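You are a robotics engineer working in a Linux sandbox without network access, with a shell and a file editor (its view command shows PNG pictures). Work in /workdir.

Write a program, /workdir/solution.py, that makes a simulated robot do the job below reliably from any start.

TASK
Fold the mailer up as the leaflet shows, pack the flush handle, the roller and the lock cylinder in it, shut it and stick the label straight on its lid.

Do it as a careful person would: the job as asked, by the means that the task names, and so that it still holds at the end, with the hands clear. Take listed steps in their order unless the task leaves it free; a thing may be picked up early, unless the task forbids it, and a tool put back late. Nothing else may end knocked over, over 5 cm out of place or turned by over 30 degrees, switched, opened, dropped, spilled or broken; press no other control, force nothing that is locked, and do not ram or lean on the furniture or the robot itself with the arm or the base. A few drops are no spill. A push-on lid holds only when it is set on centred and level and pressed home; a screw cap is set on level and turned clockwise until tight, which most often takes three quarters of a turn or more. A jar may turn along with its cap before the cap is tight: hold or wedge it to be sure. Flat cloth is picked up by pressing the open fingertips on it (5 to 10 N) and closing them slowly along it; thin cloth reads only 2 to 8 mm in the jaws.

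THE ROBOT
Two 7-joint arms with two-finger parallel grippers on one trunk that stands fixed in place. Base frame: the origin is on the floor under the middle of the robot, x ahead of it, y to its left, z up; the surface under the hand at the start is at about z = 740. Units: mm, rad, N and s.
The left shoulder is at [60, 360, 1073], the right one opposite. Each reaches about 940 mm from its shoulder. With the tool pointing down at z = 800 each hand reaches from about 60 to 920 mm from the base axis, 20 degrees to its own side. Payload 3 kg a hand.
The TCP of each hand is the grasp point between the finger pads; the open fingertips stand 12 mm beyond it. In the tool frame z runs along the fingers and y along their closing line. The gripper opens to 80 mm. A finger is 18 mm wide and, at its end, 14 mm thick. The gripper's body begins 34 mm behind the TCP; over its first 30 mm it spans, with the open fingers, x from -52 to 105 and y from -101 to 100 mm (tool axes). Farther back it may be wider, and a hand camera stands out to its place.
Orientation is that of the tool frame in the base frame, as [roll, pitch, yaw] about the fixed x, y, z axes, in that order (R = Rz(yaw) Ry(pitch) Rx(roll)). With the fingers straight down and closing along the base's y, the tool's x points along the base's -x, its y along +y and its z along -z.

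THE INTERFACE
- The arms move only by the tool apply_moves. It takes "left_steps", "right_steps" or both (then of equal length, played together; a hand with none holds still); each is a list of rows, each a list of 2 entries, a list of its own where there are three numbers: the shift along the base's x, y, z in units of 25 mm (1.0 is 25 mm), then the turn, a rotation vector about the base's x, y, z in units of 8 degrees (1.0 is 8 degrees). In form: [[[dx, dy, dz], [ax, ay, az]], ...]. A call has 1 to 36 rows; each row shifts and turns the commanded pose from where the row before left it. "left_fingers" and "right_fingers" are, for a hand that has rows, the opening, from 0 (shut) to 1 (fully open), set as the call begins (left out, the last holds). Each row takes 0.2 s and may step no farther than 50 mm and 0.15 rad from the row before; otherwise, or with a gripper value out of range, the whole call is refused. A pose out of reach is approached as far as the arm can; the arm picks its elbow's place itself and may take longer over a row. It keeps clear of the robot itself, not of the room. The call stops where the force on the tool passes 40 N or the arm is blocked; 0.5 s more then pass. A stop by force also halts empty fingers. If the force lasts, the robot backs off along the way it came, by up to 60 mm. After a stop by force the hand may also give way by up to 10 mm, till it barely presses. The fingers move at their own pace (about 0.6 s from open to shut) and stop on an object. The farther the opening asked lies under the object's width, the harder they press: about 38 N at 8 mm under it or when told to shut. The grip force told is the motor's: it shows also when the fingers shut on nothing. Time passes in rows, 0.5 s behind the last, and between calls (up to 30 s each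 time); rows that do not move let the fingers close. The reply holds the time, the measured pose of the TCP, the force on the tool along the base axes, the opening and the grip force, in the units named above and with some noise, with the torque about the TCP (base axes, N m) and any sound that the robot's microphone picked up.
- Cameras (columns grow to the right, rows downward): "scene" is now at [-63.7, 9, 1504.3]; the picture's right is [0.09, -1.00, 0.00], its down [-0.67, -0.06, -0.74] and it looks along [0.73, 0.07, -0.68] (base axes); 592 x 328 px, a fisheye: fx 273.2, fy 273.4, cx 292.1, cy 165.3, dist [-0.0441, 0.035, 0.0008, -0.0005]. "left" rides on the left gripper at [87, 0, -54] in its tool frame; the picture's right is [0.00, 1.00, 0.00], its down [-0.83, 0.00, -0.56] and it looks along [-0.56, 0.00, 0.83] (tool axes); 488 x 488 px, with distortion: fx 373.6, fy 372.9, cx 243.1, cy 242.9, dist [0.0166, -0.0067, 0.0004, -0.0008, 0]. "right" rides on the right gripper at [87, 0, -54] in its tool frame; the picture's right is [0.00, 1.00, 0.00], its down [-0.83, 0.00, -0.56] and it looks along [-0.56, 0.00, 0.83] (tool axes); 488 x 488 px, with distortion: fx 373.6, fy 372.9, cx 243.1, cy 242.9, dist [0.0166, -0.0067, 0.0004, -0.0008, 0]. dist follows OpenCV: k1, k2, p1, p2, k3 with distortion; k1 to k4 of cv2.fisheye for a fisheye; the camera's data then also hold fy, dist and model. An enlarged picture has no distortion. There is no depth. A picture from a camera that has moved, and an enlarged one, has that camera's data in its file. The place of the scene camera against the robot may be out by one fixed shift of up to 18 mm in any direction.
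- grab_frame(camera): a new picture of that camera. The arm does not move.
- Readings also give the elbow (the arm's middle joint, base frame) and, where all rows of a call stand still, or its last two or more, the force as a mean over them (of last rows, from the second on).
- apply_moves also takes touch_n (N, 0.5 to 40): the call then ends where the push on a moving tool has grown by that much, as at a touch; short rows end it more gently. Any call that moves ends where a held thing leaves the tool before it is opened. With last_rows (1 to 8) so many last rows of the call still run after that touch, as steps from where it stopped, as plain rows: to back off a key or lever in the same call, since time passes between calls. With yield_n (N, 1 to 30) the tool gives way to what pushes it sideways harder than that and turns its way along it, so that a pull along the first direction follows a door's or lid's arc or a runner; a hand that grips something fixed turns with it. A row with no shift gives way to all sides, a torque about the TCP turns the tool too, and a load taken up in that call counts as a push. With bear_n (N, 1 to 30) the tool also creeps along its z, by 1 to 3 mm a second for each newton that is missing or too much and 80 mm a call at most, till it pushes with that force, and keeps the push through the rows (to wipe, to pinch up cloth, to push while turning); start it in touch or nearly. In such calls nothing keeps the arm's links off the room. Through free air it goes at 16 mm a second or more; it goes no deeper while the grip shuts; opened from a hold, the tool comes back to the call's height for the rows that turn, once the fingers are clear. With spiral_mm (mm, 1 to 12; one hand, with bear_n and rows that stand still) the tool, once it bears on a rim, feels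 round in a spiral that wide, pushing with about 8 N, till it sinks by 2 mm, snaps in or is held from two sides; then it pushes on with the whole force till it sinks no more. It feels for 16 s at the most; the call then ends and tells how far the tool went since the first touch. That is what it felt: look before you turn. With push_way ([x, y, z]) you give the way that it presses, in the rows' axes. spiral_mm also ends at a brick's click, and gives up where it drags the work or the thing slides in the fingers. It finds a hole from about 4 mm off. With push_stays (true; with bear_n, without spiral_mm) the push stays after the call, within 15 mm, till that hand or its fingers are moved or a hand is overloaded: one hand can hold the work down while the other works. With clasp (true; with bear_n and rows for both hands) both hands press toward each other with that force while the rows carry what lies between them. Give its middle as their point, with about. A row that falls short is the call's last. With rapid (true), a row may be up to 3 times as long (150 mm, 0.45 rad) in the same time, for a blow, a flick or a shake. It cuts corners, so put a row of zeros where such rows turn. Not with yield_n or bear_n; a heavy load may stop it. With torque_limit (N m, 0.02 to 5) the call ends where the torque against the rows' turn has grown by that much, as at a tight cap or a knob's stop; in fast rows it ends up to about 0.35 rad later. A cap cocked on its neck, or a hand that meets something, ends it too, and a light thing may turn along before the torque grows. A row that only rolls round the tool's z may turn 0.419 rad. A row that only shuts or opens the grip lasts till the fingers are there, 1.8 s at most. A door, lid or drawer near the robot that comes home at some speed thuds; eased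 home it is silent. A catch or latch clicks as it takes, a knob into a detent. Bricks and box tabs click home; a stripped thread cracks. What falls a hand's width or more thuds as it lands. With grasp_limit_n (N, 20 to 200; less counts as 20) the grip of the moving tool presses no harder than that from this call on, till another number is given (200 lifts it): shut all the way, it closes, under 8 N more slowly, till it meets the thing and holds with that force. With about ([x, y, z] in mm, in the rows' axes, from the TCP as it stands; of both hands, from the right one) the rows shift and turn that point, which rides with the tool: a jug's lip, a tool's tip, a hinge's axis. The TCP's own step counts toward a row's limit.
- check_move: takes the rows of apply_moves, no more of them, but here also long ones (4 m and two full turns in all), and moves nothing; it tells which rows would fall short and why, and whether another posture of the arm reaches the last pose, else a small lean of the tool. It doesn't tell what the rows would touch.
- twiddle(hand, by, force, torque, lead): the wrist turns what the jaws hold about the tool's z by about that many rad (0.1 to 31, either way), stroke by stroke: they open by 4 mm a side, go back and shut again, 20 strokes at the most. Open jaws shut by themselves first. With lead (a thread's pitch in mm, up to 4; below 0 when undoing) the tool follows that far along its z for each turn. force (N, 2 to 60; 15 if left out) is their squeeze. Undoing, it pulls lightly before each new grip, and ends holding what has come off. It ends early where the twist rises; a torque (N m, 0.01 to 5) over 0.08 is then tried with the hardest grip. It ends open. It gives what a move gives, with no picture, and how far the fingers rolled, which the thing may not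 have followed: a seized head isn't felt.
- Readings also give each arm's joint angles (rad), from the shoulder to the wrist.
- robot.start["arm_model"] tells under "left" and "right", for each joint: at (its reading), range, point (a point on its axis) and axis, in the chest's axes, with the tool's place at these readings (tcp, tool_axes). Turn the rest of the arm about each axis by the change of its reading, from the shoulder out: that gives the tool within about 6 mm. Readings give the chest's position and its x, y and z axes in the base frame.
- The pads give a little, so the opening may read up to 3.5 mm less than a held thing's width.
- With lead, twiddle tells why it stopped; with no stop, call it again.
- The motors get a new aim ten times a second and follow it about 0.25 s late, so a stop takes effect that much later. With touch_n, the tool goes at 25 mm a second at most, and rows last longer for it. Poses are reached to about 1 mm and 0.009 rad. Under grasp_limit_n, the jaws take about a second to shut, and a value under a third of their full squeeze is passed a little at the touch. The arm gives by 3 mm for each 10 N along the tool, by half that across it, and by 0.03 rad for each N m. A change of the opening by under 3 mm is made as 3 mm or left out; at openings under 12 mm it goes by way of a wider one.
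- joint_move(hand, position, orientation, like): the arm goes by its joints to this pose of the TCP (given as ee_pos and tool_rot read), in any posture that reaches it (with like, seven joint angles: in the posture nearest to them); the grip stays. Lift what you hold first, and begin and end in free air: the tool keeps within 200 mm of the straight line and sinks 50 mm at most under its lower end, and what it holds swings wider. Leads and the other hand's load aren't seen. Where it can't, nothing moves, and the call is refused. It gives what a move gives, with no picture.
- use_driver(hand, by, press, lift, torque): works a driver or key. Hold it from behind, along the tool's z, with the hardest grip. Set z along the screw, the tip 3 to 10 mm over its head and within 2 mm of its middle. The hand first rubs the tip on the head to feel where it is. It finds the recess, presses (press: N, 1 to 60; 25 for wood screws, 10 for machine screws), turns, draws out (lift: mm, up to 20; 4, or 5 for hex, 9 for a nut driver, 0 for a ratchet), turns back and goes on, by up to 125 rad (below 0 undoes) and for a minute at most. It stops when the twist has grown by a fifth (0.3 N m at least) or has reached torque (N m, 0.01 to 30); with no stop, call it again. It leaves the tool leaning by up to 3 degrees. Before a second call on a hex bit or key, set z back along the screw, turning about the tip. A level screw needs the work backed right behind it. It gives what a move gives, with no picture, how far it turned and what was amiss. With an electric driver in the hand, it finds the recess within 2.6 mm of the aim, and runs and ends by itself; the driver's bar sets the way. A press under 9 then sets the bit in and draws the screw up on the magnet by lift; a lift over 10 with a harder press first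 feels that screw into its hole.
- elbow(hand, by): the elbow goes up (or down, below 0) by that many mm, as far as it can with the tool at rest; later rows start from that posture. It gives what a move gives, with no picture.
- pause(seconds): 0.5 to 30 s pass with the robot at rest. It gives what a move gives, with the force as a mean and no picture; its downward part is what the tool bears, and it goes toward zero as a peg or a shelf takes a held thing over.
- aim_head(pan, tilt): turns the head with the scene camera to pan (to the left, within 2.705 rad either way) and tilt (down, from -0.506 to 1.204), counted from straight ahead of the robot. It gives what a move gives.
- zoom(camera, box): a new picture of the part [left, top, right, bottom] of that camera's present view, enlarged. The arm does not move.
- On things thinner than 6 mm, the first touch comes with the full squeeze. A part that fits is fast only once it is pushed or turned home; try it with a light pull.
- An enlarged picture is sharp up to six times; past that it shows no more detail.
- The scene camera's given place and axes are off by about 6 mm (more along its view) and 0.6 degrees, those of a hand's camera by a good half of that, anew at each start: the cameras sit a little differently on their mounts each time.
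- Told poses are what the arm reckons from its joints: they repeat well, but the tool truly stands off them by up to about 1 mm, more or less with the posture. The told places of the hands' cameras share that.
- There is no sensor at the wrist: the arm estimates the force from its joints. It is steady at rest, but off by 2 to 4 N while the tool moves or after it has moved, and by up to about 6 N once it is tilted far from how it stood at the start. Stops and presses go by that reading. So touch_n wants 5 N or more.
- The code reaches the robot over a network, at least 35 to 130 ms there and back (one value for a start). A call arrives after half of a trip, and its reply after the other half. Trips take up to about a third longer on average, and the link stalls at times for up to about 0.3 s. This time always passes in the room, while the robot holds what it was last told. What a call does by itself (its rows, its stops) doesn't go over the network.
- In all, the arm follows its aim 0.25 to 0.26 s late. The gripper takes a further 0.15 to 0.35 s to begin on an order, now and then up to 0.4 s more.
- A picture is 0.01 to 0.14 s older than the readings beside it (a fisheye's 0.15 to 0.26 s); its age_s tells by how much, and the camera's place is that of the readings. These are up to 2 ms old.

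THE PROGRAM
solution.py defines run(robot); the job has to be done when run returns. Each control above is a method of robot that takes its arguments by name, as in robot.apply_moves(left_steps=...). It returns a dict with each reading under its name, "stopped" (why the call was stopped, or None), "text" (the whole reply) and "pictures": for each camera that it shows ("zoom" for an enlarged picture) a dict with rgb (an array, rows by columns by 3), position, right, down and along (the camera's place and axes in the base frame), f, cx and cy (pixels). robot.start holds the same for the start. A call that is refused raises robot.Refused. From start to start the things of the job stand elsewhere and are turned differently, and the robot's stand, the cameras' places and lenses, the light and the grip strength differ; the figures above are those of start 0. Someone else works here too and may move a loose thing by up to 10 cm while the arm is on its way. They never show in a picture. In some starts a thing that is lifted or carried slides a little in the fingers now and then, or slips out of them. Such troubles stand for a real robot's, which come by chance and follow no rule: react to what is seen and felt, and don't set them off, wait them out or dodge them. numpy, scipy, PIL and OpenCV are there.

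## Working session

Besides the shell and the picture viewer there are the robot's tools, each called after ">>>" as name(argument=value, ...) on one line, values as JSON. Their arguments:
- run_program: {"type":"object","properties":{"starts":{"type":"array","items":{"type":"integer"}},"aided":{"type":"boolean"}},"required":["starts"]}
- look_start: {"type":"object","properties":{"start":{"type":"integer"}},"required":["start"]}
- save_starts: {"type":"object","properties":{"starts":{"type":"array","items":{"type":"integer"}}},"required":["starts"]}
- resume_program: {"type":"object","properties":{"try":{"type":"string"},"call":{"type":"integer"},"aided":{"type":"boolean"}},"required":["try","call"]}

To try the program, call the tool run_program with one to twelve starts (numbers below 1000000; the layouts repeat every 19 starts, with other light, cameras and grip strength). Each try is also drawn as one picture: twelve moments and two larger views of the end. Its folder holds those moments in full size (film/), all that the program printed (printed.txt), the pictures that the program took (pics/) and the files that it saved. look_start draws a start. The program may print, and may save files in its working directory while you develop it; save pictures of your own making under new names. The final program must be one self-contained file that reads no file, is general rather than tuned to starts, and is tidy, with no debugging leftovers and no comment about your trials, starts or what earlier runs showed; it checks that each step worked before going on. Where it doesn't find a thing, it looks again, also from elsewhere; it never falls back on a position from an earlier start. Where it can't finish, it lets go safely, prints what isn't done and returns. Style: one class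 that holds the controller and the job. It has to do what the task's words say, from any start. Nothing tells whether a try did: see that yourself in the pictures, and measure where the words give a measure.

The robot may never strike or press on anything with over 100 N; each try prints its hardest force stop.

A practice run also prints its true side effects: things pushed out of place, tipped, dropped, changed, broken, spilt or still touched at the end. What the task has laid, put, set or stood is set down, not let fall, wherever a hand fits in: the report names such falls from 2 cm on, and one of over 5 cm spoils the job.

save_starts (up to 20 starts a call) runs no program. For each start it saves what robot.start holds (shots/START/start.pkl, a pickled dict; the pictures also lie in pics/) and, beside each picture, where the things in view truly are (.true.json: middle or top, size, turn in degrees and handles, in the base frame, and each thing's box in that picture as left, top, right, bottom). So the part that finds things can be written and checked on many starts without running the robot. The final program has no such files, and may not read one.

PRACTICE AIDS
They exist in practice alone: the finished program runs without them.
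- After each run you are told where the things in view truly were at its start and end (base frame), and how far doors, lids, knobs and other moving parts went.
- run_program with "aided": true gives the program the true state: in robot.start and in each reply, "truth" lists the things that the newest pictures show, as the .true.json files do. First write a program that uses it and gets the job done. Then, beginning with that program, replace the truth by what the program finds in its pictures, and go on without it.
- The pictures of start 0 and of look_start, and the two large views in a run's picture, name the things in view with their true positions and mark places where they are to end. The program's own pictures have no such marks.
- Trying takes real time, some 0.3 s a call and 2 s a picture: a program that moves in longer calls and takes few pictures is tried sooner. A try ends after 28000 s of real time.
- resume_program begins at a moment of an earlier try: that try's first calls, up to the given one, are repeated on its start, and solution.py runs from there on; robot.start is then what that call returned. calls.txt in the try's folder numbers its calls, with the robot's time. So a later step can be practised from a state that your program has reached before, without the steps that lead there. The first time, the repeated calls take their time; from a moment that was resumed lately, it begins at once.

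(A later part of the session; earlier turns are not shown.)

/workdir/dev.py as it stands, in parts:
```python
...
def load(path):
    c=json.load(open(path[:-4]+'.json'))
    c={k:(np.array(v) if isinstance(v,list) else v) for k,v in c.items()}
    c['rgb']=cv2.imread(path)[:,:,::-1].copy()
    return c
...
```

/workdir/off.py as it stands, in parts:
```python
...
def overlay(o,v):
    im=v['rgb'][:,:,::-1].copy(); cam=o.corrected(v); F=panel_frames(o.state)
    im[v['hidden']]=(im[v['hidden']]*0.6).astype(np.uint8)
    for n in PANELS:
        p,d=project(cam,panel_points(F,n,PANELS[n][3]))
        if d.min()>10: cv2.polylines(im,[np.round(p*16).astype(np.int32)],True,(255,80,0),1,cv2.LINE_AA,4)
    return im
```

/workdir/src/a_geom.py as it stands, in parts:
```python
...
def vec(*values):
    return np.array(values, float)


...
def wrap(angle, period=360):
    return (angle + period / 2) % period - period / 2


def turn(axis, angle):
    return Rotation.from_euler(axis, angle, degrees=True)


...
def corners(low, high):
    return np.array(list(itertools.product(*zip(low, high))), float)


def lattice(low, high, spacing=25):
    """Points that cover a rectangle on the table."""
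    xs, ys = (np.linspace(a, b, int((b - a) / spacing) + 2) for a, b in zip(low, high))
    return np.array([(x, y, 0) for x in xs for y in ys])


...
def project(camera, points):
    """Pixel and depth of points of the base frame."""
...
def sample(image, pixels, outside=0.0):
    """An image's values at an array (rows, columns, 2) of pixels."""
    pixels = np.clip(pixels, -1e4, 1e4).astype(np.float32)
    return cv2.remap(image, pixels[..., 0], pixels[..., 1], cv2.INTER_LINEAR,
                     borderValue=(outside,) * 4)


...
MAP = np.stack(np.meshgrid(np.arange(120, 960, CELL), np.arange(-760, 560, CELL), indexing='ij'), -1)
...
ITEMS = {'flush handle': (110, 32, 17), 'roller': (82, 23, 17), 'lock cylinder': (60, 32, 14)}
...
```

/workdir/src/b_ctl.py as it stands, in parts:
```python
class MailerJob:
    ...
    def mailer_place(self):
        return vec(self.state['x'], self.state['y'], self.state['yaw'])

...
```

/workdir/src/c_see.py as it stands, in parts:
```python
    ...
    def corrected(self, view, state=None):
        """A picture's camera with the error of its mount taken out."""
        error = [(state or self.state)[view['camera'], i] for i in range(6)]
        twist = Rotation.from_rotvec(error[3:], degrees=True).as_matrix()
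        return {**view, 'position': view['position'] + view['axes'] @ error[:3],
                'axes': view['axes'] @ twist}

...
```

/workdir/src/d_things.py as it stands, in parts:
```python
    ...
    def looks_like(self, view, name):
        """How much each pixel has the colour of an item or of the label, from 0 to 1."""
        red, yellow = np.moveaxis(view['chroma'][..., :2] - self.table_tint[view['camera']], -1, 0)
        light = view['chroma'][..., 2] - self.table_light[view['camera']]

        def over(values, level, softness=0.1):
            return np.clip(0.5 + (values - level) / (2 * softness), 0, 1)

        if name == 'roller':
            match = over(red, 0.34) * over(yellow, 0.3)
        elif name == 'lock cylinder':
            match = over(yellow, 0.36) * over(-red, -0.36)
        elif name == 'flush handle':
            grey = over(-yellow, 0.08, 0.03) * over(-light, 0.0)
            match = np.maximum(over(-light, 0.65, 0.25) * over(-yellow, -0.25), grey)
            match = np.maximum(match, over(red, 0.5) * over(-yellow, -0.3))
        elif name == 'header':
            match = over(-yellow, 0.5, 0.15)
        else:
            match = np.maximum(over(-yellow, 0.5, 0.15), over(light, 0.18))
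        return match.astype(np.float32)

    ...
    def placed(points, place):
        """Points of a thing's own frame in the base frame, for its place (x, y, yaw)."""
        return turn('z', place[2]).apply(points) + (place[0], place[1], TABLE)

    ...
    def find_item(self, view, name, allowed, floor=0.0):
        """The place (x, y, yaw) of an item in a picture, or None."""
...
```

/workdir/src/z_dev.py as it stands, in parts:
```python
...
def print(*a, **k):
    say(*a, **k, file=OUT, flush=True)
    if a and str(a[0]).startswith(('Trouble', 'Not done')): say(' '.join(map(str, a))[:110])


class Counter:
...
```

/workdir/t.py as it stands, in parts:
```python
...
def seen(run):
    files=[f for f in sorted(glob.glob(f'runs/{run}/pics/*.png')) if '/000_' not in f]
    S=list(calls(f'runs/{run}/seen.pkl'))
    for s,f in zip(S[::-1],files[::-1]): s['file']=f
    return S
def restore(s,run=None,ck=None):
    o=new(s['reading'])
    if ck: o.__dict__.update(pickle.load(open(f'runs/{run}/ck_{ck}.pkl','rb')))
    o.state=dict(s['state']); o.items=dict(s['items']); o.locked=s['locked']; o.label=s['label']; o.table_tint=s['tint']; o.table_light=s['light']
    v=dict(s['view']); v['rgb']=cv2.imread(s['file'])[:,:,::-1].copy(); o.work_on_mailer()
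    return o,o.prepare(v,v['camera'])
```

```bash
cd /workdir && cat > b4.py <<'E'
from t import *
ims=[]
for k in (4,8):
    run=f'090_start{k}'; S=[s for s in seen(run) if 'in_tray' in s['where']][0]
    o,v=restore(S,run,'15'); print(S['file'],v['camera'])
    im=o.looks_like(v,'flush handle')
    ims.append(np.hstack([overlay(o,v),cv2.cvtColor(np.uint8(255*im),cv2.COLOR_GRAY2BGR)]))
cv2.imwrite('v/a.png',np.vstack(ims))
E
python3 b4.py
```

```text
runs/090_start4/pics/506_left.png left
runs/090_start8/pics/497_left.png left
```

View /workdir/v/a.png

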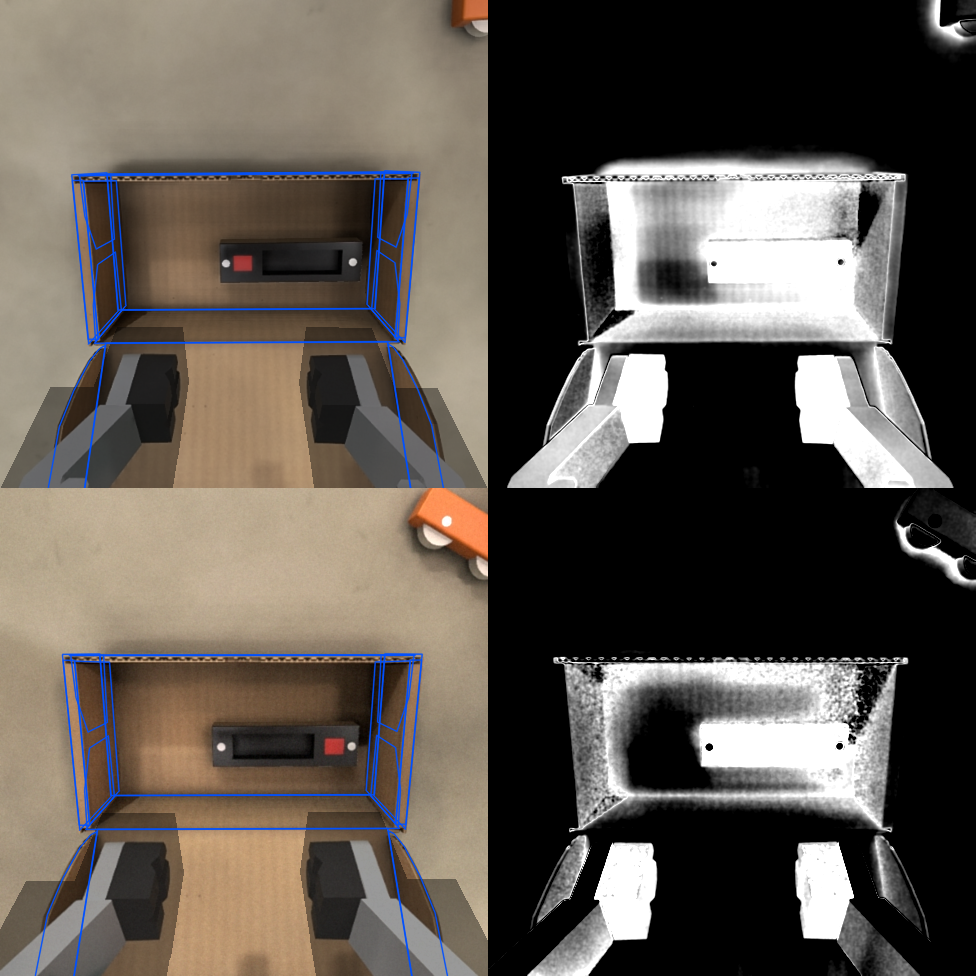

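```bash
cd /workdir && cat > b4.py <<'E'
from t import *
for k in (4,8):
    run=f'090_start{k}'; S=[s for s in seen(run) if 'in_tray' in s['where']][0]
    o,v=restore(S,run,'15')
    g=o.placed(lattice((-97,-52),(97,52),2),o.mailer_place()); loc=lattice((-97,-52),(97,52),2)
    c=sample(v['chroma'],project(o.corrected(v),g+(0,0,18))[0][None])[0]-(*o.table_tint['left'],o.table_light['left'])
    h=(np.abs(loc[:,0]+34)<50)&(np.abs(loc[:,1]-10)<12); b=(np.abs(loc[:,0]+34)>62)|(np.abs(loc[:,1]-10)>24)
    for n,m in (('handle',h),('card',b)): print(k,n,'red',np.percentile(c[m,0],(1,10,50,90,99)),'yel',np.percentile(c[m,1],(1,10,50,90,99)),'light',np.percentile(c[m,2],(1,50,99)))
# items on the table in left pictures
for k in (0,2,4,7,8,11):
    run=f'090_start{k}'; done=set()
    for S in seen(run):
        if 'locate' not in S['where'] or S['view']['camera']!='left': continue
        for name in ITEMS:
            t=S['truth'].get(name)
            if not t or name in done or np.linalg.norm(vec(*t['centre'][:2])-S['reading']['left_ee_pos'][:2])>30: continue
            done.add(name); o,v=restore(S); L,W,H=ITEMS[name]
            g=o.placed(lattice((-L/2+4,-W/2+4),(L/2-4,W/2-4),2)+(0,0,H),(*t['centre'][:2],t['yaw']))
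            c=sample(v['chroma'],project(o.corrected(v),g)[0][None])[0]-(*o.table_tint['left'],o.table_light['left'])
            print(k,name[:6],'red',np.percentile(c[:,0],(10,50,90)),'yel',np.percentile(c[:,1],(10,50,90)),'light',np.percentile(c[:,2],(10,50,90)))
E
python3 b4.py
```

```text
4 handle red [-0.07 -0.05 -0.03  0.37  0.95] yel [-0.17 -0.14 -0.13 -0.1  -0.08] light [-3.16 -1.7  -0.  ]
4 card red [0.13 0.14 0.15 0.19 0.32] yel [0.09 0.11 0.13 0.18 0.37] light [-2.3  -0.94 -0.44]
8 handle red [-0.09 -0.07 -0.03  0.31  1.02] yel [-0.2  -0.16 -0.13 -0.08 -0.01] light [-2.95 -1.41  0.1 ]
8 card red [0.11 0.14 0.17 0.19 0.29] yel [0.08 0.11 0.14 0.19 0.34] light [-2.06 -0.69 -0.14]
0 flush  red [-0.04 -0.01  0.07] yel [-0.13 -0.1  -0.06] light [-2.3  -1.47 -1.26]
0 lock c red [-0.1   0.09  0.15] yel [-0.07  0.52  0.69] light [-0.48  0.04  0.46]
0 roller red [0.14 0.57 0.59] yel [0.02 0.53 0.6 ] light [-0.43 -0.37 -0.18]
2 flush  red [-0.06 -0.03  0.05] yel [-0.16 -0.15 -0.12] light [-1.61 -0.75 -0.13]
2 roller red [0.07 0.57 0.6 ] yel [-0.03  0.46  0.6 ] light [-0.52 -0.42 -0.05]
2 lock c red [0.06 0.12 0.17] yel [0.47 0.59 0.7 ] light [-0.69 -0.12  0.22]
4 flush  red [-0.01  0.04  0.12] yel [-0.18 -0.17 -0.12] light [-1.62 -0.84 -0.21]
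4 lock c red [0.09 0.15 0.2 ] yel [0.5  0.62 0.69] light [-0.79 -0.33 -0.05]
7 lock c red [0.01 0.14 0.16] yel [0.14 0.63 0.68] light [-0.56 -0.15  0.12]
7 roller red [0.3  0.54 0.57] yel [0.14 0.54 0.59] light [-0.39 -0.3  -0.18]
8 flush  red [-0.06 -0.03  0.12] yel [-0.17 -0.14 -0.1 ] light [-2.27 -1.33 -0.89]
8 lock c red [-0.04  0.15  0.17] yel [0.16 0.65 0.7 ] light [-0.62 -0.38  0.34]
8 roller red [0.4  0.56 0.58] yel [0.26 0.51 0.66] light [-0.48 -0.41 -0.34]
11 flush  red [-0.03 -0.    0.27] yel [-0.17 -0.13 -0.08] light [-2.06 -1.28 -0.87]
11 lock c red [0.07 0.14 0.17] yel [0.47 0.63 0.7 ] light [-0.66 -0.19  0.1 ]
11 roller red [0.13 0.51 0.54] yel [-0.02  0.37  0.45] light [-0.53 -0.4  -0.14]
```

```bash
cd /workdir && python3 - <<'E'
p='src/c_see.py'; s=open(p).read()
s=s.replace("over(-light, 0.65, 0.25) * over(-yellow, -0.25), grey)","over(-light, 0.65, 0.25) * over(-yellow, -0.04, 0.05), grey)")
open(p,'w').write(s)
E
cat > b5.py <<'E'
from t import *
import collections
res=collections.defaultdict(list); bad=[]
for run in sys.argv[1:]:
  for k in sorted(glob.glob(f'runs/{run}_start*')):
    r=k[5:]; ck=sorted(glob.glob(k+'/ck_*.pkl'))[-1].split('ck_')[1][:-4]; cnt=collections.Counter()
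    for S in seen(r):
        w=S['where']; cam=S['view']['camera']
        if not(('locate' in w and cam=='left') or 'in_tray' in w or 'table_picture' in w) or S['label'] is None: continue
        o,v=restore(S,r,ck)
        for name in ITEMS:
            t=S['truth'].get(name)
            if not t: continue
            c=vec(*t['centre']); tray=c[2]>749.5
            if tray!=('in_tray' in w): continue
            if cam=='left' and not tray and np.linalg.norm(c[:2]-S['reading']['left_ee_pos'][:2])>40: continue
            key=(name,cam,tray); cnt[key]+=1
            if cnt[key]>(5 if cam=='left' and not tray else 1): continue
            o.items.setdefault(name,vec(*c[:2],0))
            p=o.find_item(v,name,np.linalg.norm(MAP-c[:2],axis=-1)<130 if not tray else np.linalg.norm(MAP-o.mailer_place()[:2],axis=-1)<70,3*tray)
            e=None if p is None else np.r_[turn('z',-t['yaw']).apply([*(p[:2]-c[:2]),0])[:2],wrap(p[2]-t['yaw'],180)]
            res[key].append(e)
            if e is None or np.abs(e).max()>6: bad.append((S['file'],name,e))
for k,v in sorted(res.items()):
    e=np.array([x for x in v if x is not None]).reshape(-1,3); print(k,len(v),'none',len(v)-len(e),'rms',np.sqrt((e**2).mean(0)),'max',np.abs(e).max(0) if len(e) else '')
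for b in bad: print(b)
E
python3 b5.py 090
```

```text
('flush handle', 'left', np.False_) 31 none 0 rms [1.84 0.93 0.31] max [3.25 2.38 0.5 ]
('flush handle', 'left', np.True_) 2 none 2 rms [nan nan nan] max 
('flush handle', 'scene', np.False_) 12 none 0 rms [1.59 2.14 0.5 ] max [2.63 3.67 0.87]
('lock cylinder', 'left', np.False_) 35 none 2 rms [0.96 4.4  0.58] max [2.46 6.14 1.42]
('lock cylinder', 'scene', np.False_) 12 none 0 rms [1.79 3.52 1.43] max [3.06 5.64 3.57]
('roller', 'left', np.False_) 29 none 0 rms [1.78 4.12 0.38] max [4.16 5.36 1.17]
('roller', 'scene', np.False_) 12 none 0 rms [3.82 3.32 0.94] max [6.12 7.89 2.03]
('runs/090_start0/pics/026_zoom.png', 'roller', array([-2.91,  7.89, -2.03]))
('runs/090_start0/pics/052_left.png', 'lock cylinder', None)
('runs/090_start0/pics/061_left.png', 'lock cylinder', None)
('runs/090_start3/pics/031_zoom.png', 'roller', array([-6.12, -0.29, -0.75]))
('runs/090_start4/pics/506_left.png', 'flush handle', None)
('runs/090_start8/pics/497_left.png', 'flush handle', None)
('runs/090_start9/pics/077_left.png', 'lock cylinder', array([-0.11,  6.14, -0.05]))/workdir/b5.py:25: RuntimeWarning: Mean of empty slice.
  e=np.array([x for x in v if x is not None]).reshape(-1,3); print(k,len(v),'none',len(v)-len(e),'rms',np.sqrt((e**2).mean(0)),'max',np.abs(e).max(0) if len(e) else '')
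numpy/_core/_methods.py:136: RuntimeWarning: invalid value encountered in divide
  ret = um.true_divide(
```

```bash
cd /workdir && cat > b4.py <<'E'
from t import *
ims=[]
for run,f,name in (('090_start4','506','flush handle'),('090_start0','052','lock cylinder'),('090_start9','077','lock cylinder'),('090_start0','090','roller')):
    S=[s for s in seen(run) if s['file'].split('/')[-1]>=f and s['view']['camera']=='left'][0]
    o,v=restore(S); t=S['truth'][name]; L,W,H=ITEMS[name]
    im=v['rgb'][:,:,::-1].copy()
    P=project(o.corrected(v),o.placed(corners((-L/2,-W/2,0),(L/2,W/2,H)),(*t['centre'][:2],t['yaw'])))[0]
    for p in P: cv2.circle(im,(int(p[0]),int(p[1])),2,(255,0,0),-1)
    m=cv2.cvtColor(np.uint8(255*o.looks_like(v,name)),cv2.COLOR_GRAY2BGR); m[v['hidden'],0]=128
    c=P.mean(0).astype(int).clip(130,358)
    ims.append(np.vstack([x[c[1]-130:c[1]+130,c[0]-130:c[0]+130] for x in (im,m)]))
cv2.imwrite('v/a.png',np.hstack(ims))
E
python3 b4.py
```

```text
(no output)
```

View /workdir/v/a.png

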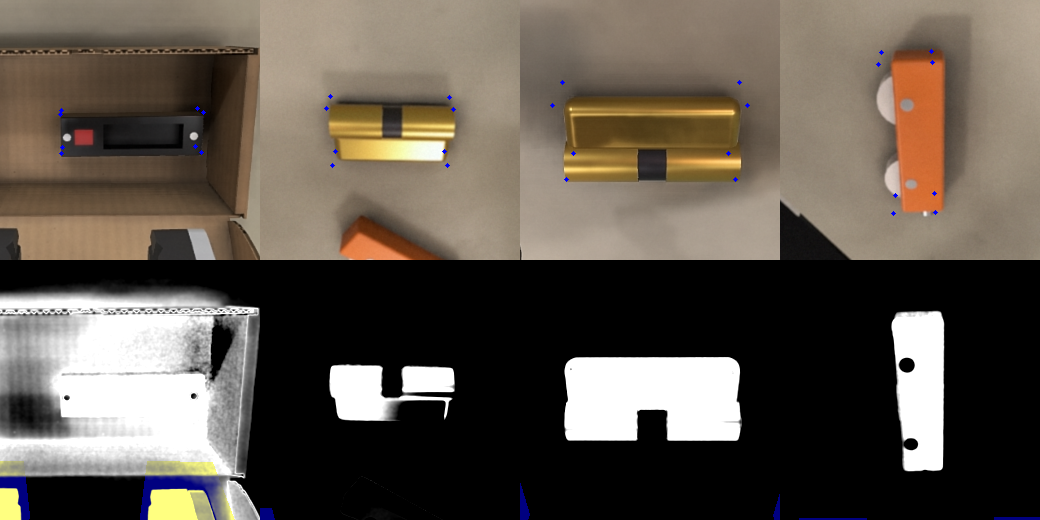

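```bash
cd /workdir && grep -n "grey" src/c_see.py; python3 - <<'E'
import json
for c in ('scene',):
    for t in json.load(open('/workdir/shots/0/pics/000_scene.true.json'))['things']:
        if t['name'] in ('roller','lock cylinder','flush handle','mailer inside','label','label feeder'): print(t)
E
cat >> b5.py <<'E'
for k,v in sorted(res.items()):
    if k[1]=='left': print(k,np.array([x[1] for x in v if x is not None]).round())
E
python3 b5.py 090 2>/dev/null | tail -6
```

```text
{'name': 'flush handle', 'centre': [552.0, 188.0, 748.0], 'size': [110.0, 32.0, 17.0], 'yaw': 176.0, 'tilt': 0, 'foot_top_z': [740.0, 757.0], 'box': [249, 189, 266, 216]}
{'name': 'mailer inside', 'top': [429.0, -72.0, 743.0], 'size': [172.0, 86.0], 'yaw': -112.0}
{'name': 'roller', 'centre': [304.0, 232.0, 748.0], 'size': [90.0, 31.0, 17.0], 'yaw': -121.0, 'tilt': 0, 'foot_top_z': [740.0, 757.0], 'box': [219, 249, 243, 270]}
{'name': 'lock cylinder', 'centre': [402.0, 248.0, 747.0], 'size': [60.0, 32.0, 17.0], 'yaw': -85.0, 'tilt': 8, 'foot_top_z': [737.0, 758.0], 'box': [222, 230, 242, 239]}
{'name': 'label', 'centre': [359.0, -407.0, 815.0], 'size': [76.0, 90.0, 0.0], 'yaw': -96.0, 'tilt': 0, 'foot_top_z': [814.0, 816.0], 'box': [423, 228, 453, 260]}
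('runs/090_start8/pics/497_left.png', 'flush handle', None)
('runs/090_start9/pics/077_left.png', 'lock cylinder', array([-0.11,  6.14, -0.05]))
('flush handle', 'left', np.False_) [ 1.  1.  1.  1.  1. -0.  0.  1. -0.  1.  1.  0. -1. -0.  0.  0.  0. -0. -0. -1.  2.  1.  0. -1. -1.  0.  1.  1. -2. -2. -0.]
('flush handle', 'left', np.True_) []
('lock cylinder', 'left', np.False_) [-5.  4.  5.  4.  5.  5.  5.  6.  4.  4.  5.  4.  5.  6.  5.  5.  6.  3.  5.  5.  4.  4.  5.  4.  0.  0.  1.  3.  4.  4.  5.  6.  4.]
('roller', 'left', np.False_) [5. 3. 3. 4. 4. 5. 5. 5. 5. 5. 3. 3. 3. 3. 3. 3. 3. 5. 5. 5. 4. 4. 5. 4. 3. 3. 4. 5. 5.]
```

```bash
cd /workdir; wc -l src/*; cat src/a_geom.py
```

```text
   293 src/a_geom.py
   257 src/b_ctl.py
   270 src/c_see.py
   150 src/d_things.py
   357 src/e_open.py
   285 src/f_fold.py
   301 src/g_finish.py
   176 src/z_dev.py
  2089 total
"""Fold a roll-end mailer with two arms, pack it, shut it and label it.

Lengths are in mm and angles in degrees. A pose is a pair (position, rotation) of a
hand's TCP. Unless said otherwise it is given in the mailer's frame: the origin lies on
the table under the middle of the mailer's base, x runs to its right, y toward its lid.
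"""
import itertools
import re
from contextlib import suppress
from functools import partial

import cv2
import numpy as np
from scipy.optimize import minimize
from scipy.spatial.transform import Rotation

TABLE = 740.0
CARD = 3.0
HANDS = ('left', 'right')
SIDE = {'left': -1, 'right': 1}
OTHER = {'left': 'right', 'right': 'left'}


def vec(*values):
    return np.array(values, float)


def sin(angle):
    return np.sin(np.radians(angle))


def cos(angle):
    return np.cos(np.radians(angle))


def wrap(angle, period=360):
    return (angle + period / 2) % period - period / 2


def turn(axis, angle):
    return Rotation.from_euler(axis, angle, degrees=True)


def axes(z, x):
    """The rotation whose z axis is z and whose x axis lies nearest to x."""
    z = np.array(z, float) / np.linalg.norm(z)
    x = np.array(x, float) - z * np.dot(x, z)
    x /= np.linalg.norm(x)
    return Rotation.from_matrix(np.stack([x, np.cross(z, x), z], 1))


def at(point, rot, spot=(0, 0, 12)):
    """The pose that brings a spot of the tool (its fingertips, if not given) to a point."""
    return np.array(point, float) - rot.apply(np.array(spot, float)), rot


def about(pose, centre, rot):
    centre = np.array(centre, float)
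    return centre + rot.apply(pose[0] - centre), rot * pose[1]


def shifted(pose, dx=0.0, dy=0.0, dz=0.0):
    return pose[0] + vec(dx, dy, dz), pose[1]


def back(pose, distance):
    """The pose drawn back along the fingers."""
    return pose[0] - pose[1].apply([0, 0, distance]), pose[1]


def stride(start, end, step, spin):
    """How many steps of at most step mm and spin rad lead from one pose to another."""
    return int(np.ceil(max(1, np.linalg.norm(end[0] - start[0]) / step,
                           (end[1] * start[1].inv()).magnitude() / spin)))


def between(start, end, count):
    """Evenly spaced poses after one pose, up to another."""
    twist = (end[1] * start[1].inv()).as_rotvec()
    return [(start[0] + (end[0] - start[0]) * share, Rotation.from_rotvec(twist * share) * start[1])
            for share in np.arange(1, count + 1) / count]


def listed(path):
    return path if isinstance(path, list) else [path]


def apart(place, other):
    """How far, at most, the mailer's corners are from where they would be at another place."""
    return np.linalg.norm(place[:2] - other[:2]) + 2 * abs(wrap(place[2] - other[2]))


def corners(low, high):
    return np.array(list(itertools.product(*zip(low, high))), float)


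def lattice(low, high, spacing=25):
    """Points that cover a rectangle on the table."""
    xs, ys = (np.linspace(a, b, int((b - a) / spacing) + 2) for a, b in zip(low, high))
    return np.array([(x, y, 0) for x in xs for y in ys])


def mirrored(half):
    return half + [(-x, y) for x, y in reversed(half)]


def blank_panels():
    """name: (parent, a point of its crease, the axis that folds it up, its flat outline)"""
    panels = {
        'base': (None, None, None, mirrored([(108.3, -56.5), (108.3, 56.5)])),
        'front': ('base', (0, -56.5), (-1, 0), mirrored([(104.8, -115.5), (104.8, -56.5)])),
        'back': ('base', (0, 56.5), (1, 0), mirrored([(104.8, 56.5), (104.8, 115.5)])),
        'lid': ('back', (0, 115.5), (1, 0), mirrored([(97, 115.5), (97, 225)])),
        'tuck': ('lid', (0, 225), (1, 0),
                 mirrored([(91.5, 225), (91, 256), (88, 267), (80, 274.5), (69, 277)])),
    }
    ear = [(104.8, 58.5), (156, 60), (156, 97), (131, 111), (104.8, 113.5)]
    sides = {
        'back ear': ('back', 104.8, ear),
        'front ear': ('front', 104.8, [(x, -y) for x, y in ear]),
        'outer': ('base', 108.3, [(108.3, -57.5), (167.3, -57.5), (167.3, 57.5), (108.3, 57.5)]),
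        'top': ('outer', 167.3, [(167.3, -54), (174.2, -54), (174.2, 54), (167.3, 54)]),
        'inner': ('top', 174.2, [(174.2, -53.5), (230.5, -51.5), (230.5, 51.5), (174.2, 53.5)]),
        'wing': ('lid', 97, [(97, 117), (107, 120.5), (120.5, 130), (136, 147.5), (146, 165),
                             (146, 201.5), (97, 216)]),
    }
    for hand, s in SIDE.items():
        for name, (parent, crease, outline) in sides.items():
            parent = parent if parent in panels else f'{hand} {parent}'
            panels[f'{hand} {name}'] = (parent, (s * crease, 0), (0, -s),
                                        [(s * x, y) for x, y in outline])
    return panels


def rim_of(panels, spacing=5.0):
    """Points along the rims of all panels: each one's panel, place, and way outward."""
    names, points, outs = [], [], []
    for name, (_, _, _, outline) in panels.items():
        outline = np.array(outline, float)
        for start, end in zip(outline, np.roll(outline, -1, 0)):
            length = np.linalg.norm(end - start)
            out = (end - start)[::-1] * (1, -1) / length
            count = max(1, int(length / spacing))
            names += [name] * count
            points += [start + (end - start) * (i + 0.5) / count for i in range(count)]
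            outs += [out * np.sign(out @ (start - outline.mean(0)))] * count
    return np.array(names), np.array(points), np.array(outs)


def inside(outline, points, margin=0.0):
    """Whether points lie within a convex outline, by a margin."""
    outline = np.array(outline, float)
    inward = (np.roll(outline, -1, 0) - outline)[:, ::-1] * (1, -1)
    inward /= np.linalg.norm(inward, axis=1, keepdims=True)
    inward *= np.sign(inward[0] @ (outline.mean(0) - outline[0]))
    return (points @ inward.T - (outline * inward).sum(1)).min(1) > margin


PANELS = blank_panels()
CREASES = [name for name in PANELS if name != 'base']
RIM_PANELS, RIM_POINTS, RIM_OUTS = rim_of(PANELS)
RIM_INDEX = np.array([list(PANELS).index(name) for name in RIM_PANELS])
CUT = ~np.any([inside(panel[3], RIM_POINTS + 0.5 * RIM_OUTS) for panel in PANELS.values()], 0)
BLANK = np.array([(x, y, 0) for panel in PANELS.values() for x, y in panel[3]])


def panel_frames(state):
    """Rotation matrix and shift that take each flat panel to its place in the base frame."""
    c, s = cos(state['yaw']), sin(state['yaw'])
    frames = {'base': (np.array([[c, -s, 0], [s, c, 0], [0, 0, 1]]),
                       vec(state['x'], state['y'], TABLE + CARD / 2))}
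    for name in CREASES:
        parent, (px, py), (ax, ay), _ = PANELS[name]
        cross = np.array([[0, 0, ay], [0, 0, -ax], [-ay, ax, 0]], float)
        rot = np.eye(3) + sin(state[name]) * cross + (1 - cos(state[name])) * cross @ cross
        crease = vec(px, py, 0)
        parent_rot, parent_shift = frames[parent]
        frames[name] = parent_rot @ rot, parent_shift + parent_rot @ (crease - rot @ crease)
    return frames


def panel_points(frames, name, points, face=0):
    """Points of a flat panel in the base frame; face is 1 inside, -1 outside, 0 between."""
    rot, shift = frames[name]
    return np.array(points, float) @ rot[:, :2].T + shift + rot[:, 2] * face * CARD / 2


def rim_points(frames, face=0, offsets=0.0):
    """All points of the panels' rims in the base frame, maybe offset within their panels."""
    rots, shifts = (np.array(values)[RIM_INDEX] for values in zip(*(frames[name] for name in PANELS)))
    flat = np.column_stack([RIM_POINTS + offsets, np.broadcast_to(face * CARD / 2, len(RIM_POINTS))])
    return np.einsum('nij,nj->ni', rots, flat) + shifts


def hand_boxes(opening):
    """Boxes (low corner, high corner) in the tool frame that hold a hand, fingers first."""
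    boxes = []
    for s in (-1, 1):
        for thick, z0, z1 in ((14, -7, 12), (24, -34, -7)):
            y0, y1 = sorted((s * opening / 2, s * (opening / 2 + thick)))
            boxes.append(((-10, y0, z0), (10, y1, z1)))
    return boxes + [((-22, -101, -66), (22, 101, -34)), ((-32, -101, -100), (32, 101, -48)),
                    ((-52, -18, -86), (-28, 18, -42)), ((28, -15, -85), (112, 15, -42)),
                    ((-50, -50, -230), (50, 50, -100))]


def project(camera, points):
    """Pixel and depth of points of the base frame."""
    local = (np.asarray(points, float) - camera['position']) @ camera['axes']
    depth = local[..., 2]
    a, b = (local[..., i] / np.maximum(depth, 1e-3) for i in (0, 1))
    square = a * a + b * b
    if camera.get('model') == 'fisheye':
        radius = np.sqrt(square) + 1e-12
        angle = np.arctan(radius)
        gain = angle * np.polyval([*camera['dist'][::-1], 1], angle ** 2) / radius
        a, b = a * gain, b * gain
    elif camera.get('dist') is not None:
        k1, k2, p1, p2, k3 = camera['dist']
        gain = np.polyval([k3, k2, k1, 1], np.minimum(square, 1.5))
        a, b = (a * gain + 2 * p1 * a * b + p2 * (square + 2 * a * a),
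                b * gain + 2 * p2 * a * b + p1 * (square + 2 * b * b))
    return np.stack([camera['f'] * a + camera['cx'],
                     camera.get('fy', camera['f']) * b + camera['cy']], -1), depth


def homography(view):
    """The matrix that takes a direction to its pixel in a picture without distortion."""
    return np.array([[view['f'], 0, view['cx']], [0, view['f'], view['cy']], [0, 0, 1]]) @ view['axes'].T


def sample(image, pixels, outside=0.0):
    """An image's values at an array (rows, columns, 2) of pixels."""
    pixels = np.clip(pixels, -1e4, 1e4).astype(np.float32)
    return cv2.remap(image, pixels[..., 0], pixels[..., 1], cv2.INTER_LINEAR,
                     borderValue=(outside,) * 4)


def fill(mask, pixels, convex=False):
    """Paint a polygon, or the hull of some pixels, into a mask."""
    pixels = np.round(np.clip(pixels, -1e4, 1e4) * 16).astype(np.int32)
    cv2.fillPoly(mask, [cv2.convexHull(pixels) if convex else pixels], 1, shift=4)


def chroma(rgb, blur=0.8):
    """Redness and yellowness, which shadows hardly change, and the log of the brightness."""
    log = np.log(cv2.GaussianBlur(rgb.astype(np.float32), (0, 0), blur) + 4)
    return np.stack([log[..., 0] - log[..., 1], log[..., 1] - log[..., 2], log[..., 1]], -1)


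BALL = np.array([v / np.linalg.norm(v) for v in itertools.product((-1, 0, 1), repeat=3) if any(v)])
CARD_TINT = vec(0.12, 0.125)
CELL = 4.0
MAP = np.stack(np.meshgrid(np.arange(120, 960, CELL), np.arange(-760, 560, CELL), indexing='ij'), -1)
ANYWHERE = np.ones(MAP.shape[:2], bool)
ACROSS = axes([0, 0, -1], [0, -1, 0])
ALONG = {hand: axes([0, 0, -1], [s, 0, 0]) for hand, s in SIDE.items()}
NEUTRAL = axes([0, 0, -1], [-1, 0, 0])
# joint angles of a parked arm: with the elbow up, out by 55, 75 and 35 degrees, in by 15 and 25
POSTURES = (vec(0, -0.2, 0, 2.6, 0, 0.8, 0), vec(-1.86, 0.95, 1.82, 2.52, -1.01, 1.2, 0.63),
            vec(-1.76, 1.28, 1.81, 2.5, -1.21, 1.48, 0.75), vec(-2.01, 0.63, 1.91, 2.56, -0.74, 0.97, 0.45),
            vec(2.24, 0.35, -2.33, 2.59, 0.34, 0.83, -0.35), vec(1.99, 0.48, -2.08, 2.57, 0.54, 0.89, -0.5))
ITEMS = {'flush handle': (110, 32, 17), 'roller': (82, 23, 17), 'lock cylinder': (60, 32, 14)}
# width in the jaws, whether it is taken by its length, how far from its middle
GRIPS = {'flush handle': (32, False, 20), 'roller': (23, False, 0), 'lock cylinder': (60, True, 0)}
# in the tray: the fingertips' place, the hand's turn, the opening that lets go, a last shift
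BERTHS = {'flush handle': ((-53, 10, 27), turn('x', 13) * ALONG['left'], 38, 0),
          'roller': ((60, 0, 19), ACROSS, 34, 9),
          'lock cylinder': ((-20, -25, 19), ACROSS, 68, 0)}
# a flap's length, where along it it is pushed, how far it is bent, the jaws' opening,
# how far the hand tilts at the end and how far it leans from the start
FLAPS = {'inner': (55.8, 0, 172, 20, 0, 0), 'back ear': (51.2, 76, 143, 40, 15, 22)}
CAMERA_PLACE, CAMERA_VIEW = vec(87, 0, -54), vec(-0.56, 0, 0.83)
HAND_HULL = np.concatenate([corners(*box) for box in hand_boxes(80)])
HAND_POINTS = np.concatenate([lattice((-32, -101), (32, 101)), lattice((-52, -18), (112, 18))])
BLANK_POINTS = np.array([(x, y, 0) for x, y in RIM_POINTS[::4]] + list(BLANK))
WORK_LANES = lattice((-305, -60), (305, 125))
SQUEEZE_LANES = np.concatenate([lattice((-365, -34), (365, 34)), lattice((-282, -112), (282, 54))])
PIVOT = vec(0, 40, 0)
FRONT_CREASE, BACK_CREASE, LID_CREASE = vec(0, -56.5, 1.5), vec(0, 56.5, 1.5), vec(0, 56.5, 60.5)
LABEL = (76, 90)
LABEL_HEIGHT = 75.0
# ways to hold the label: how far the hand is swung round to the right, and its camera's side
HOLDS = ((0, 1), (20, 1), (0, -1), (25, -1), (45, -1))


def item_extent(name):
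    """Half the length and width that an item may take up, the roller's wheels included."""
    return vec(49, 20) if name == 'roller' else vec(*ITEMS[name][:2]) / 2


class Trouble(Exception):
    """A step did not go as it should."""
```

```bash
cd /workdir; cat src/b_ctl.py
```

```text
class MailerJob:
    """The controller and the job."""

    def __init__(self, robot):
        self.robot = robot
        self.reading = robot.start
        self.arms = robot.start['arm_model']
        self.chest = vec(*robot.start['chest position'])
        self.aim = {hand: self.measured(hand) for hand in HANDS}
        self.state = {'x': 480.0, 'y': -50.0, 'yaw': -90.0, **dict.fromkeys(CREASES, 0.0),
                      **{(camera, i): 0.0 for camera in ('scene', *HANDS) for i in range(6)}}
        self.table_tint = {}
        self.table_light = {}
        self.items = {}
        self.overview = self.backdrop = self.label = self.work = None
        self.taken = None  # where the item in the left hand was picked up
        self.hold = None  # how the label lies in the right hand
        self.locked, self.fetched = set(), set()
        self.clicks = 0
        self.work_in(0, 0, -90)

    # ---- frames and readings

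    def work_in(self, x, y, yaw):
        """Give poses in the frame of a thing that stands at this place on the table."""
        self.origin, self.heading = vec(x, y, TABLE), turn('z', yaw)

    def work_on_mailer(self):
        self.work_in(*self.mailer_place())

    def mailer_place(self):
        return vec(self.state['x'], self.state['y'], self.state['yaw'])

    def to_base(self, pose):
        return self.origin + self.heading.apply(pose[0]), self.heading * pose[1]

    def to_work(self, pose):
        return self.heading.inv().apply(pose[0] - self.origin), self.heading.inv() * pose[1]

    def seen_from(self, place, pose):
        """Bring a pose from the frame of a thing at some place into the frame of the work."""
        return self.to_work((self.placed(pose[0], place), turn('z', place[2]) * pose[1]))

    def measured(self, hand):
        return (np.array(self.reading[hand + '_ee_pos'], float),
                Rotation.from_euler('xyz', self.reading[hand + '_tool_rot']))

    def now(self, hand):
        return self.to_work(self.aim[hand])

    def joints(self, hand):
        return vec(*self.reading[hand + '_joint angles'])

    def opening(self, hand):
        return self.reading[hand + '_opening']

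    def grips(self, hand):
        return self.reading[hand + '_finger_force'] > 5 and self.opening(hand) > 0.8

    def take(self, reading):
        self.reading = reading
        self.clicks += sum(line.count('click') for line in reading['text'].splitlines() if 'heard' in line)

    def settle(self, *hands):
        """Take a hand's aim from where it is, after a stop or so that no error adds up."""
        for hand in hands:
            self.aim[hand] = self.measured(hand)

    # ---- the arms' postures

    def arm_pose(self, hand, joints):
        """For some joint angles: the TCP's place and axes, its rates by joint, and the joints' places."""
        arm = self.arms[hand]
        rot, shift, points, ways = np.eye(3), np.zeros(3), [], []
        for point, axis, angle in zip(arm['point'], arm['axis'], joints - arm['at']):
            points.append(rot @ point + shift)
            ways.append(rot @ axis)
            swing = cv2.Rodrigues(ways[-1] * angle)[0]
            rot, shift = swing @ rot, swing @ (shift - points[-1]) + points[-1]
        tcp = rot @ arm['tcp'] + shift
        rates = np.hstack([np.cross(ways, tcp - points) / 300, ways]).T
        return tcp + self.chest, rot @ np.transpose(arm['tool_axes']), rates, points + self.chest

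    def follow(self, hand, joints, poses):
        """Lead an arm's model through poses of the base frame by the least motion of its joints.

        Returns the last joint angles and the arm's ease, which is under 1 if it comes near a
        joint's end, a singular posture or the trunk.
        """
        low, high = np.transpose(self.arms[hand]['range'])
        ease = 1.0
        for position, rot in poses:
            for _ in range(2):
                tcp, tool, rates, points = self.arm_pose(hand, joints)
                error = np.r_[(position - tcp) / 300, cv2.Rodrigues(rot.as_matrix() @ tool.T)[0].ravel()]
                joints = joints + rates.T @ np.linalg.solve(rates @ rates.T + 1e-3 * np.eye(6), error)
            ease = min(ease, np.minimum(joints - low, high - joints).min() / 0.12,
                       np.linalg.svd(rates, compute_uv=False)[-1] / 0.3, (-SIDE[hand] * points[3, 1] - 40) / 120)
        return joints, ease

    def eases(self, hand, path, posture=None):
        """An arm's least ease up to each pose of a path: as it stands, or once parked in a posture."""
        last, joints = self.now(hand), self.joints(hand)
        if posture is not None:
            last, joints = self.parking(hand), self.parked_joints(hand, posture)
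        eases = []
        for pose in self.route(last, path[0]) + path[1:]:
            joints, ease = self.follow(hand, joints, map(self.to_base, between(last, pose, stride(last, pose, 70, 0.25))))
            last, eases = pose, eases + [ease]
        return np.minimum.accumulate(eases)[-len(path):]

    def ease(self, hand, path, posture=None):
        return self.eases(hand, path, posture)[-1]

    def postures(self, hand, path):
        """Pairs of ease and posture (None for the present one) for a path, the best first."""
        ranks = [(self.ease(hand, path) + 0.05, None)]
        ranks += [(self.ease(hand, path, posture), posture) for posture in POSTURES]
        return sorted(ranks, key=lambda rank: -rank[0])

    def best_ease(self, hand, path, enough=0.6):
        best = -np.inf
        for posture in (None, *POSTURES):
            if best < enough:
                best = max(best, self.ease(hand, path, posture))
        return min(best, enough)

    def parking(self, hand):
        """A pose at the mailer's side, where a hand hides nothing."""
        out = max(400 - SIDE[hand] * self.state['y'], 400)
        return self.to_work((vec(480, -SIDE[hand] * out, TABLE + 240), NEUTRAL))

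    def parked_joints(self, hand, posture):
        start = self.arm_pose(hand, posture)[0], NEUTRAL
        return self.follow(hand, posture, between(start, self.to_base(self.parking(hand)), 5))[0]

    def park_in(self, hand, posture):
        """From free air, take an arm by its joints to its parking place."""
        position, rot = self.to_base(self.parking(hand))
        try:
            self.take(self.robot.joint_move(hand=hand, position=position.tolist(),
                                            orientation=rot.as_euler('xyz').tolist(),
                                            like=self.parked_joints(hand, posture).tolist()))
        except self.robot.Refused:
            pass
        self.settle(hand)

    # ---- moving

    def spread(self, paths, step, spin):
        """Both hands' paths in the base frame, equally long and cut into short steps."""
        paths = {hand: [self.to_base(pose) for pose in listed(path)] for hand, path in paths.items()}
        last, poses = dict(self.aim), {hand: [] for hand in HANDS}
        for i in range(max(map(len, paths.values()), default=1)):
            goal = {**last, **{hand: path[min(i, len(path) - 1)] for hand, path in paths.items()}}
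            count = max(stride(last[hand], goal[hand], step, spin) for hand in HANDS)
            for hand in HANDS:
                poses[hand] += between(last[hand], goal[hand], count)
            last = goal
        return poses

    def rows(self, poses):
        """The rows that lead both hands from their aims through poses of the base frame."""
        return {hand + '_steps': [[((after[0] - before[0]) / 25).tolist(),
                                   ((after[1] * before[1].inv()).as_rotvec(degrees=True) / 8).tolist()]
                                  for before, after in zip([self.aim[hand], *path], path)]
                for hand, path in poses.items()}

    def move(self, paths=None, jaws=None, step=45, spin=0.14, wait=0, strict=True, loose=False, **options):
        """Lead hands along paths (hand: a pose or a list of poses) with these jaw openings.

        wait adds still rows at the end. A move that is stopped or falls short raises
        Trouble, or returns False if it is not strict. In a loose move, card is meant to
        slide in the fingers, and that does not end it.
        """
        poses = self.spread(paths or {}, step, spin)
        fingers = {hand + '_fingers': width / 80 for hand, width in (jaws or {}).items()}
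        for hand in HANDS:
            poses[hand] += poses[hand][-1:] * wait
        while poses['left']:
            part, done = {hand: poses[hand][:36] for hand in HANDS}, 36
            self.take(self.robot.apply_moves(**self.rows(part), **fingers, **options))
            self.aim = {hand: part[hand][-1] for hand in HANDS}
            slip = re.search(r'row (\d+).*left the tool', self.reading['stopped'] or '')
            lag = max(np.linalg.norm(self.measured(hand)[0] - self.aim[hand][0]) for hand in HANDS)
            if slip and loose:
                self.settle(*HANDS)
                done = max(int(slip[1]) - 1, 1)
            elif self.reading['stopped'] or lag > 16 or 'out of reach' in self.reading['text']:
                self.settle(*HANDS)
                if strict:
                    raise Trouble(self.reading['stopped'] or 'a hand fell short of its way')
                return False
            poses, fingers = {hand: poses[hand][done:] for hand in HANDS}, {}
        return True

    def can_reach(self, paths):
        """Whether the robot itself finds no fault with going to and along some paths."""
        paths = {hand: self.route(self.now(hand), path[0]) + path[:0:-(len(path) // 16 + 1)][::-1]
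                 for hand, path in paths.items()}
        reply = self.robot.check_move(**self.rows(self.spread(paths, 1e4, 1.5)))
        return not any(reply.get(hand + ' hand would fall short') for hand in HANDS)

    def route(self, start, goal, height=None):
        """Up, across with all of the hand over a height, and down; the wrist never winds up."""
        if height is None:
            height = max(self.mailer_points()[:, 2].max() - TABLE, LABEL_HEIGHT) + 25
            height += 80 * (self.hold is not None)
        ends = [self.to_base(start), self.to_base(goal)]
        rolls, leans = [], []
        for _, rot in ends:
            _, _, z, w = (rot * NEUTRAL.inv()).as_quat()
            rolls.append(wrap(2 * np.degrees(np.arctan2(z, w))))
            leans.append((rot * NEUTRAL.inv() * turn('z', -rolls[-1])).as_rotvec())
        poses = []
        for share in np.linspace(0, 1, 5):
            position, roll, lean = (a + (b - a) * share for a, b in ([p for p, _ in ends], rolls, leans))
            rot = Rotation.from_rotvec(lean) * turn('z', roll) * NEUTRAL
            lack = TABLE + height - (position + rot.apply(HAND_HULL))[:, 2].min()
            poses.append(self.to_work(shifted((position, rot), dz=max(lack, 0))))
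        return poses + [goal]

    def suit(self, hand, path):
        """Give an arm a posture in which it follows a path with ease; returns whether it can."""
        if self.ease(hand, path) > 0.95 and self.can_reach({hand: path}):
            return True
        first, *others = [posture for _, posture in self.postures(hand, path)]
        for posture in (first, *others[:2], first):
            if posture is not None:
                self.park(hand)
                self.park_in(hand, posture)
            if self.can_reach({hand: path}):
                return True
        return False

    def travel(self, paths, jaws=None):
        """Take hands through free air to the first poses of their paths."""
        for hand, path in paths.items():
            self.suit(hand, listed(path))
        self.move({hand: self.route(self.now(hand), listed(path)[0]) for hand, path in paths.items()}, jaws)
        self.settle(*paths)

    def parked(self, hand):
        return stride(self.now(hand), self.parking(hand), 40, 0.1) == 1

    def park(self, *hands):
        routes = {hand: self.route(self.now(hand), self.parking(hand)) for hand in hands if not self.parked(hand)}
        if routes and not self.move(routes, strict=False):
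            for hand in routes:
                if self.reading['stopped'] or self.now(hand)[0][2] < 110:
                    raise Trouble('a hand cannot get clear')
                self.park_in(hand, POSTURES[0])
        self.settle(*routes)

    def let_go(self, hand, opening=30, distance=70):
        self.move(jaws={hand: opening}, wait=2, loose=True)
        self.move({hand: back(self.now(hand), distance)}, step=20, loose=True)
```

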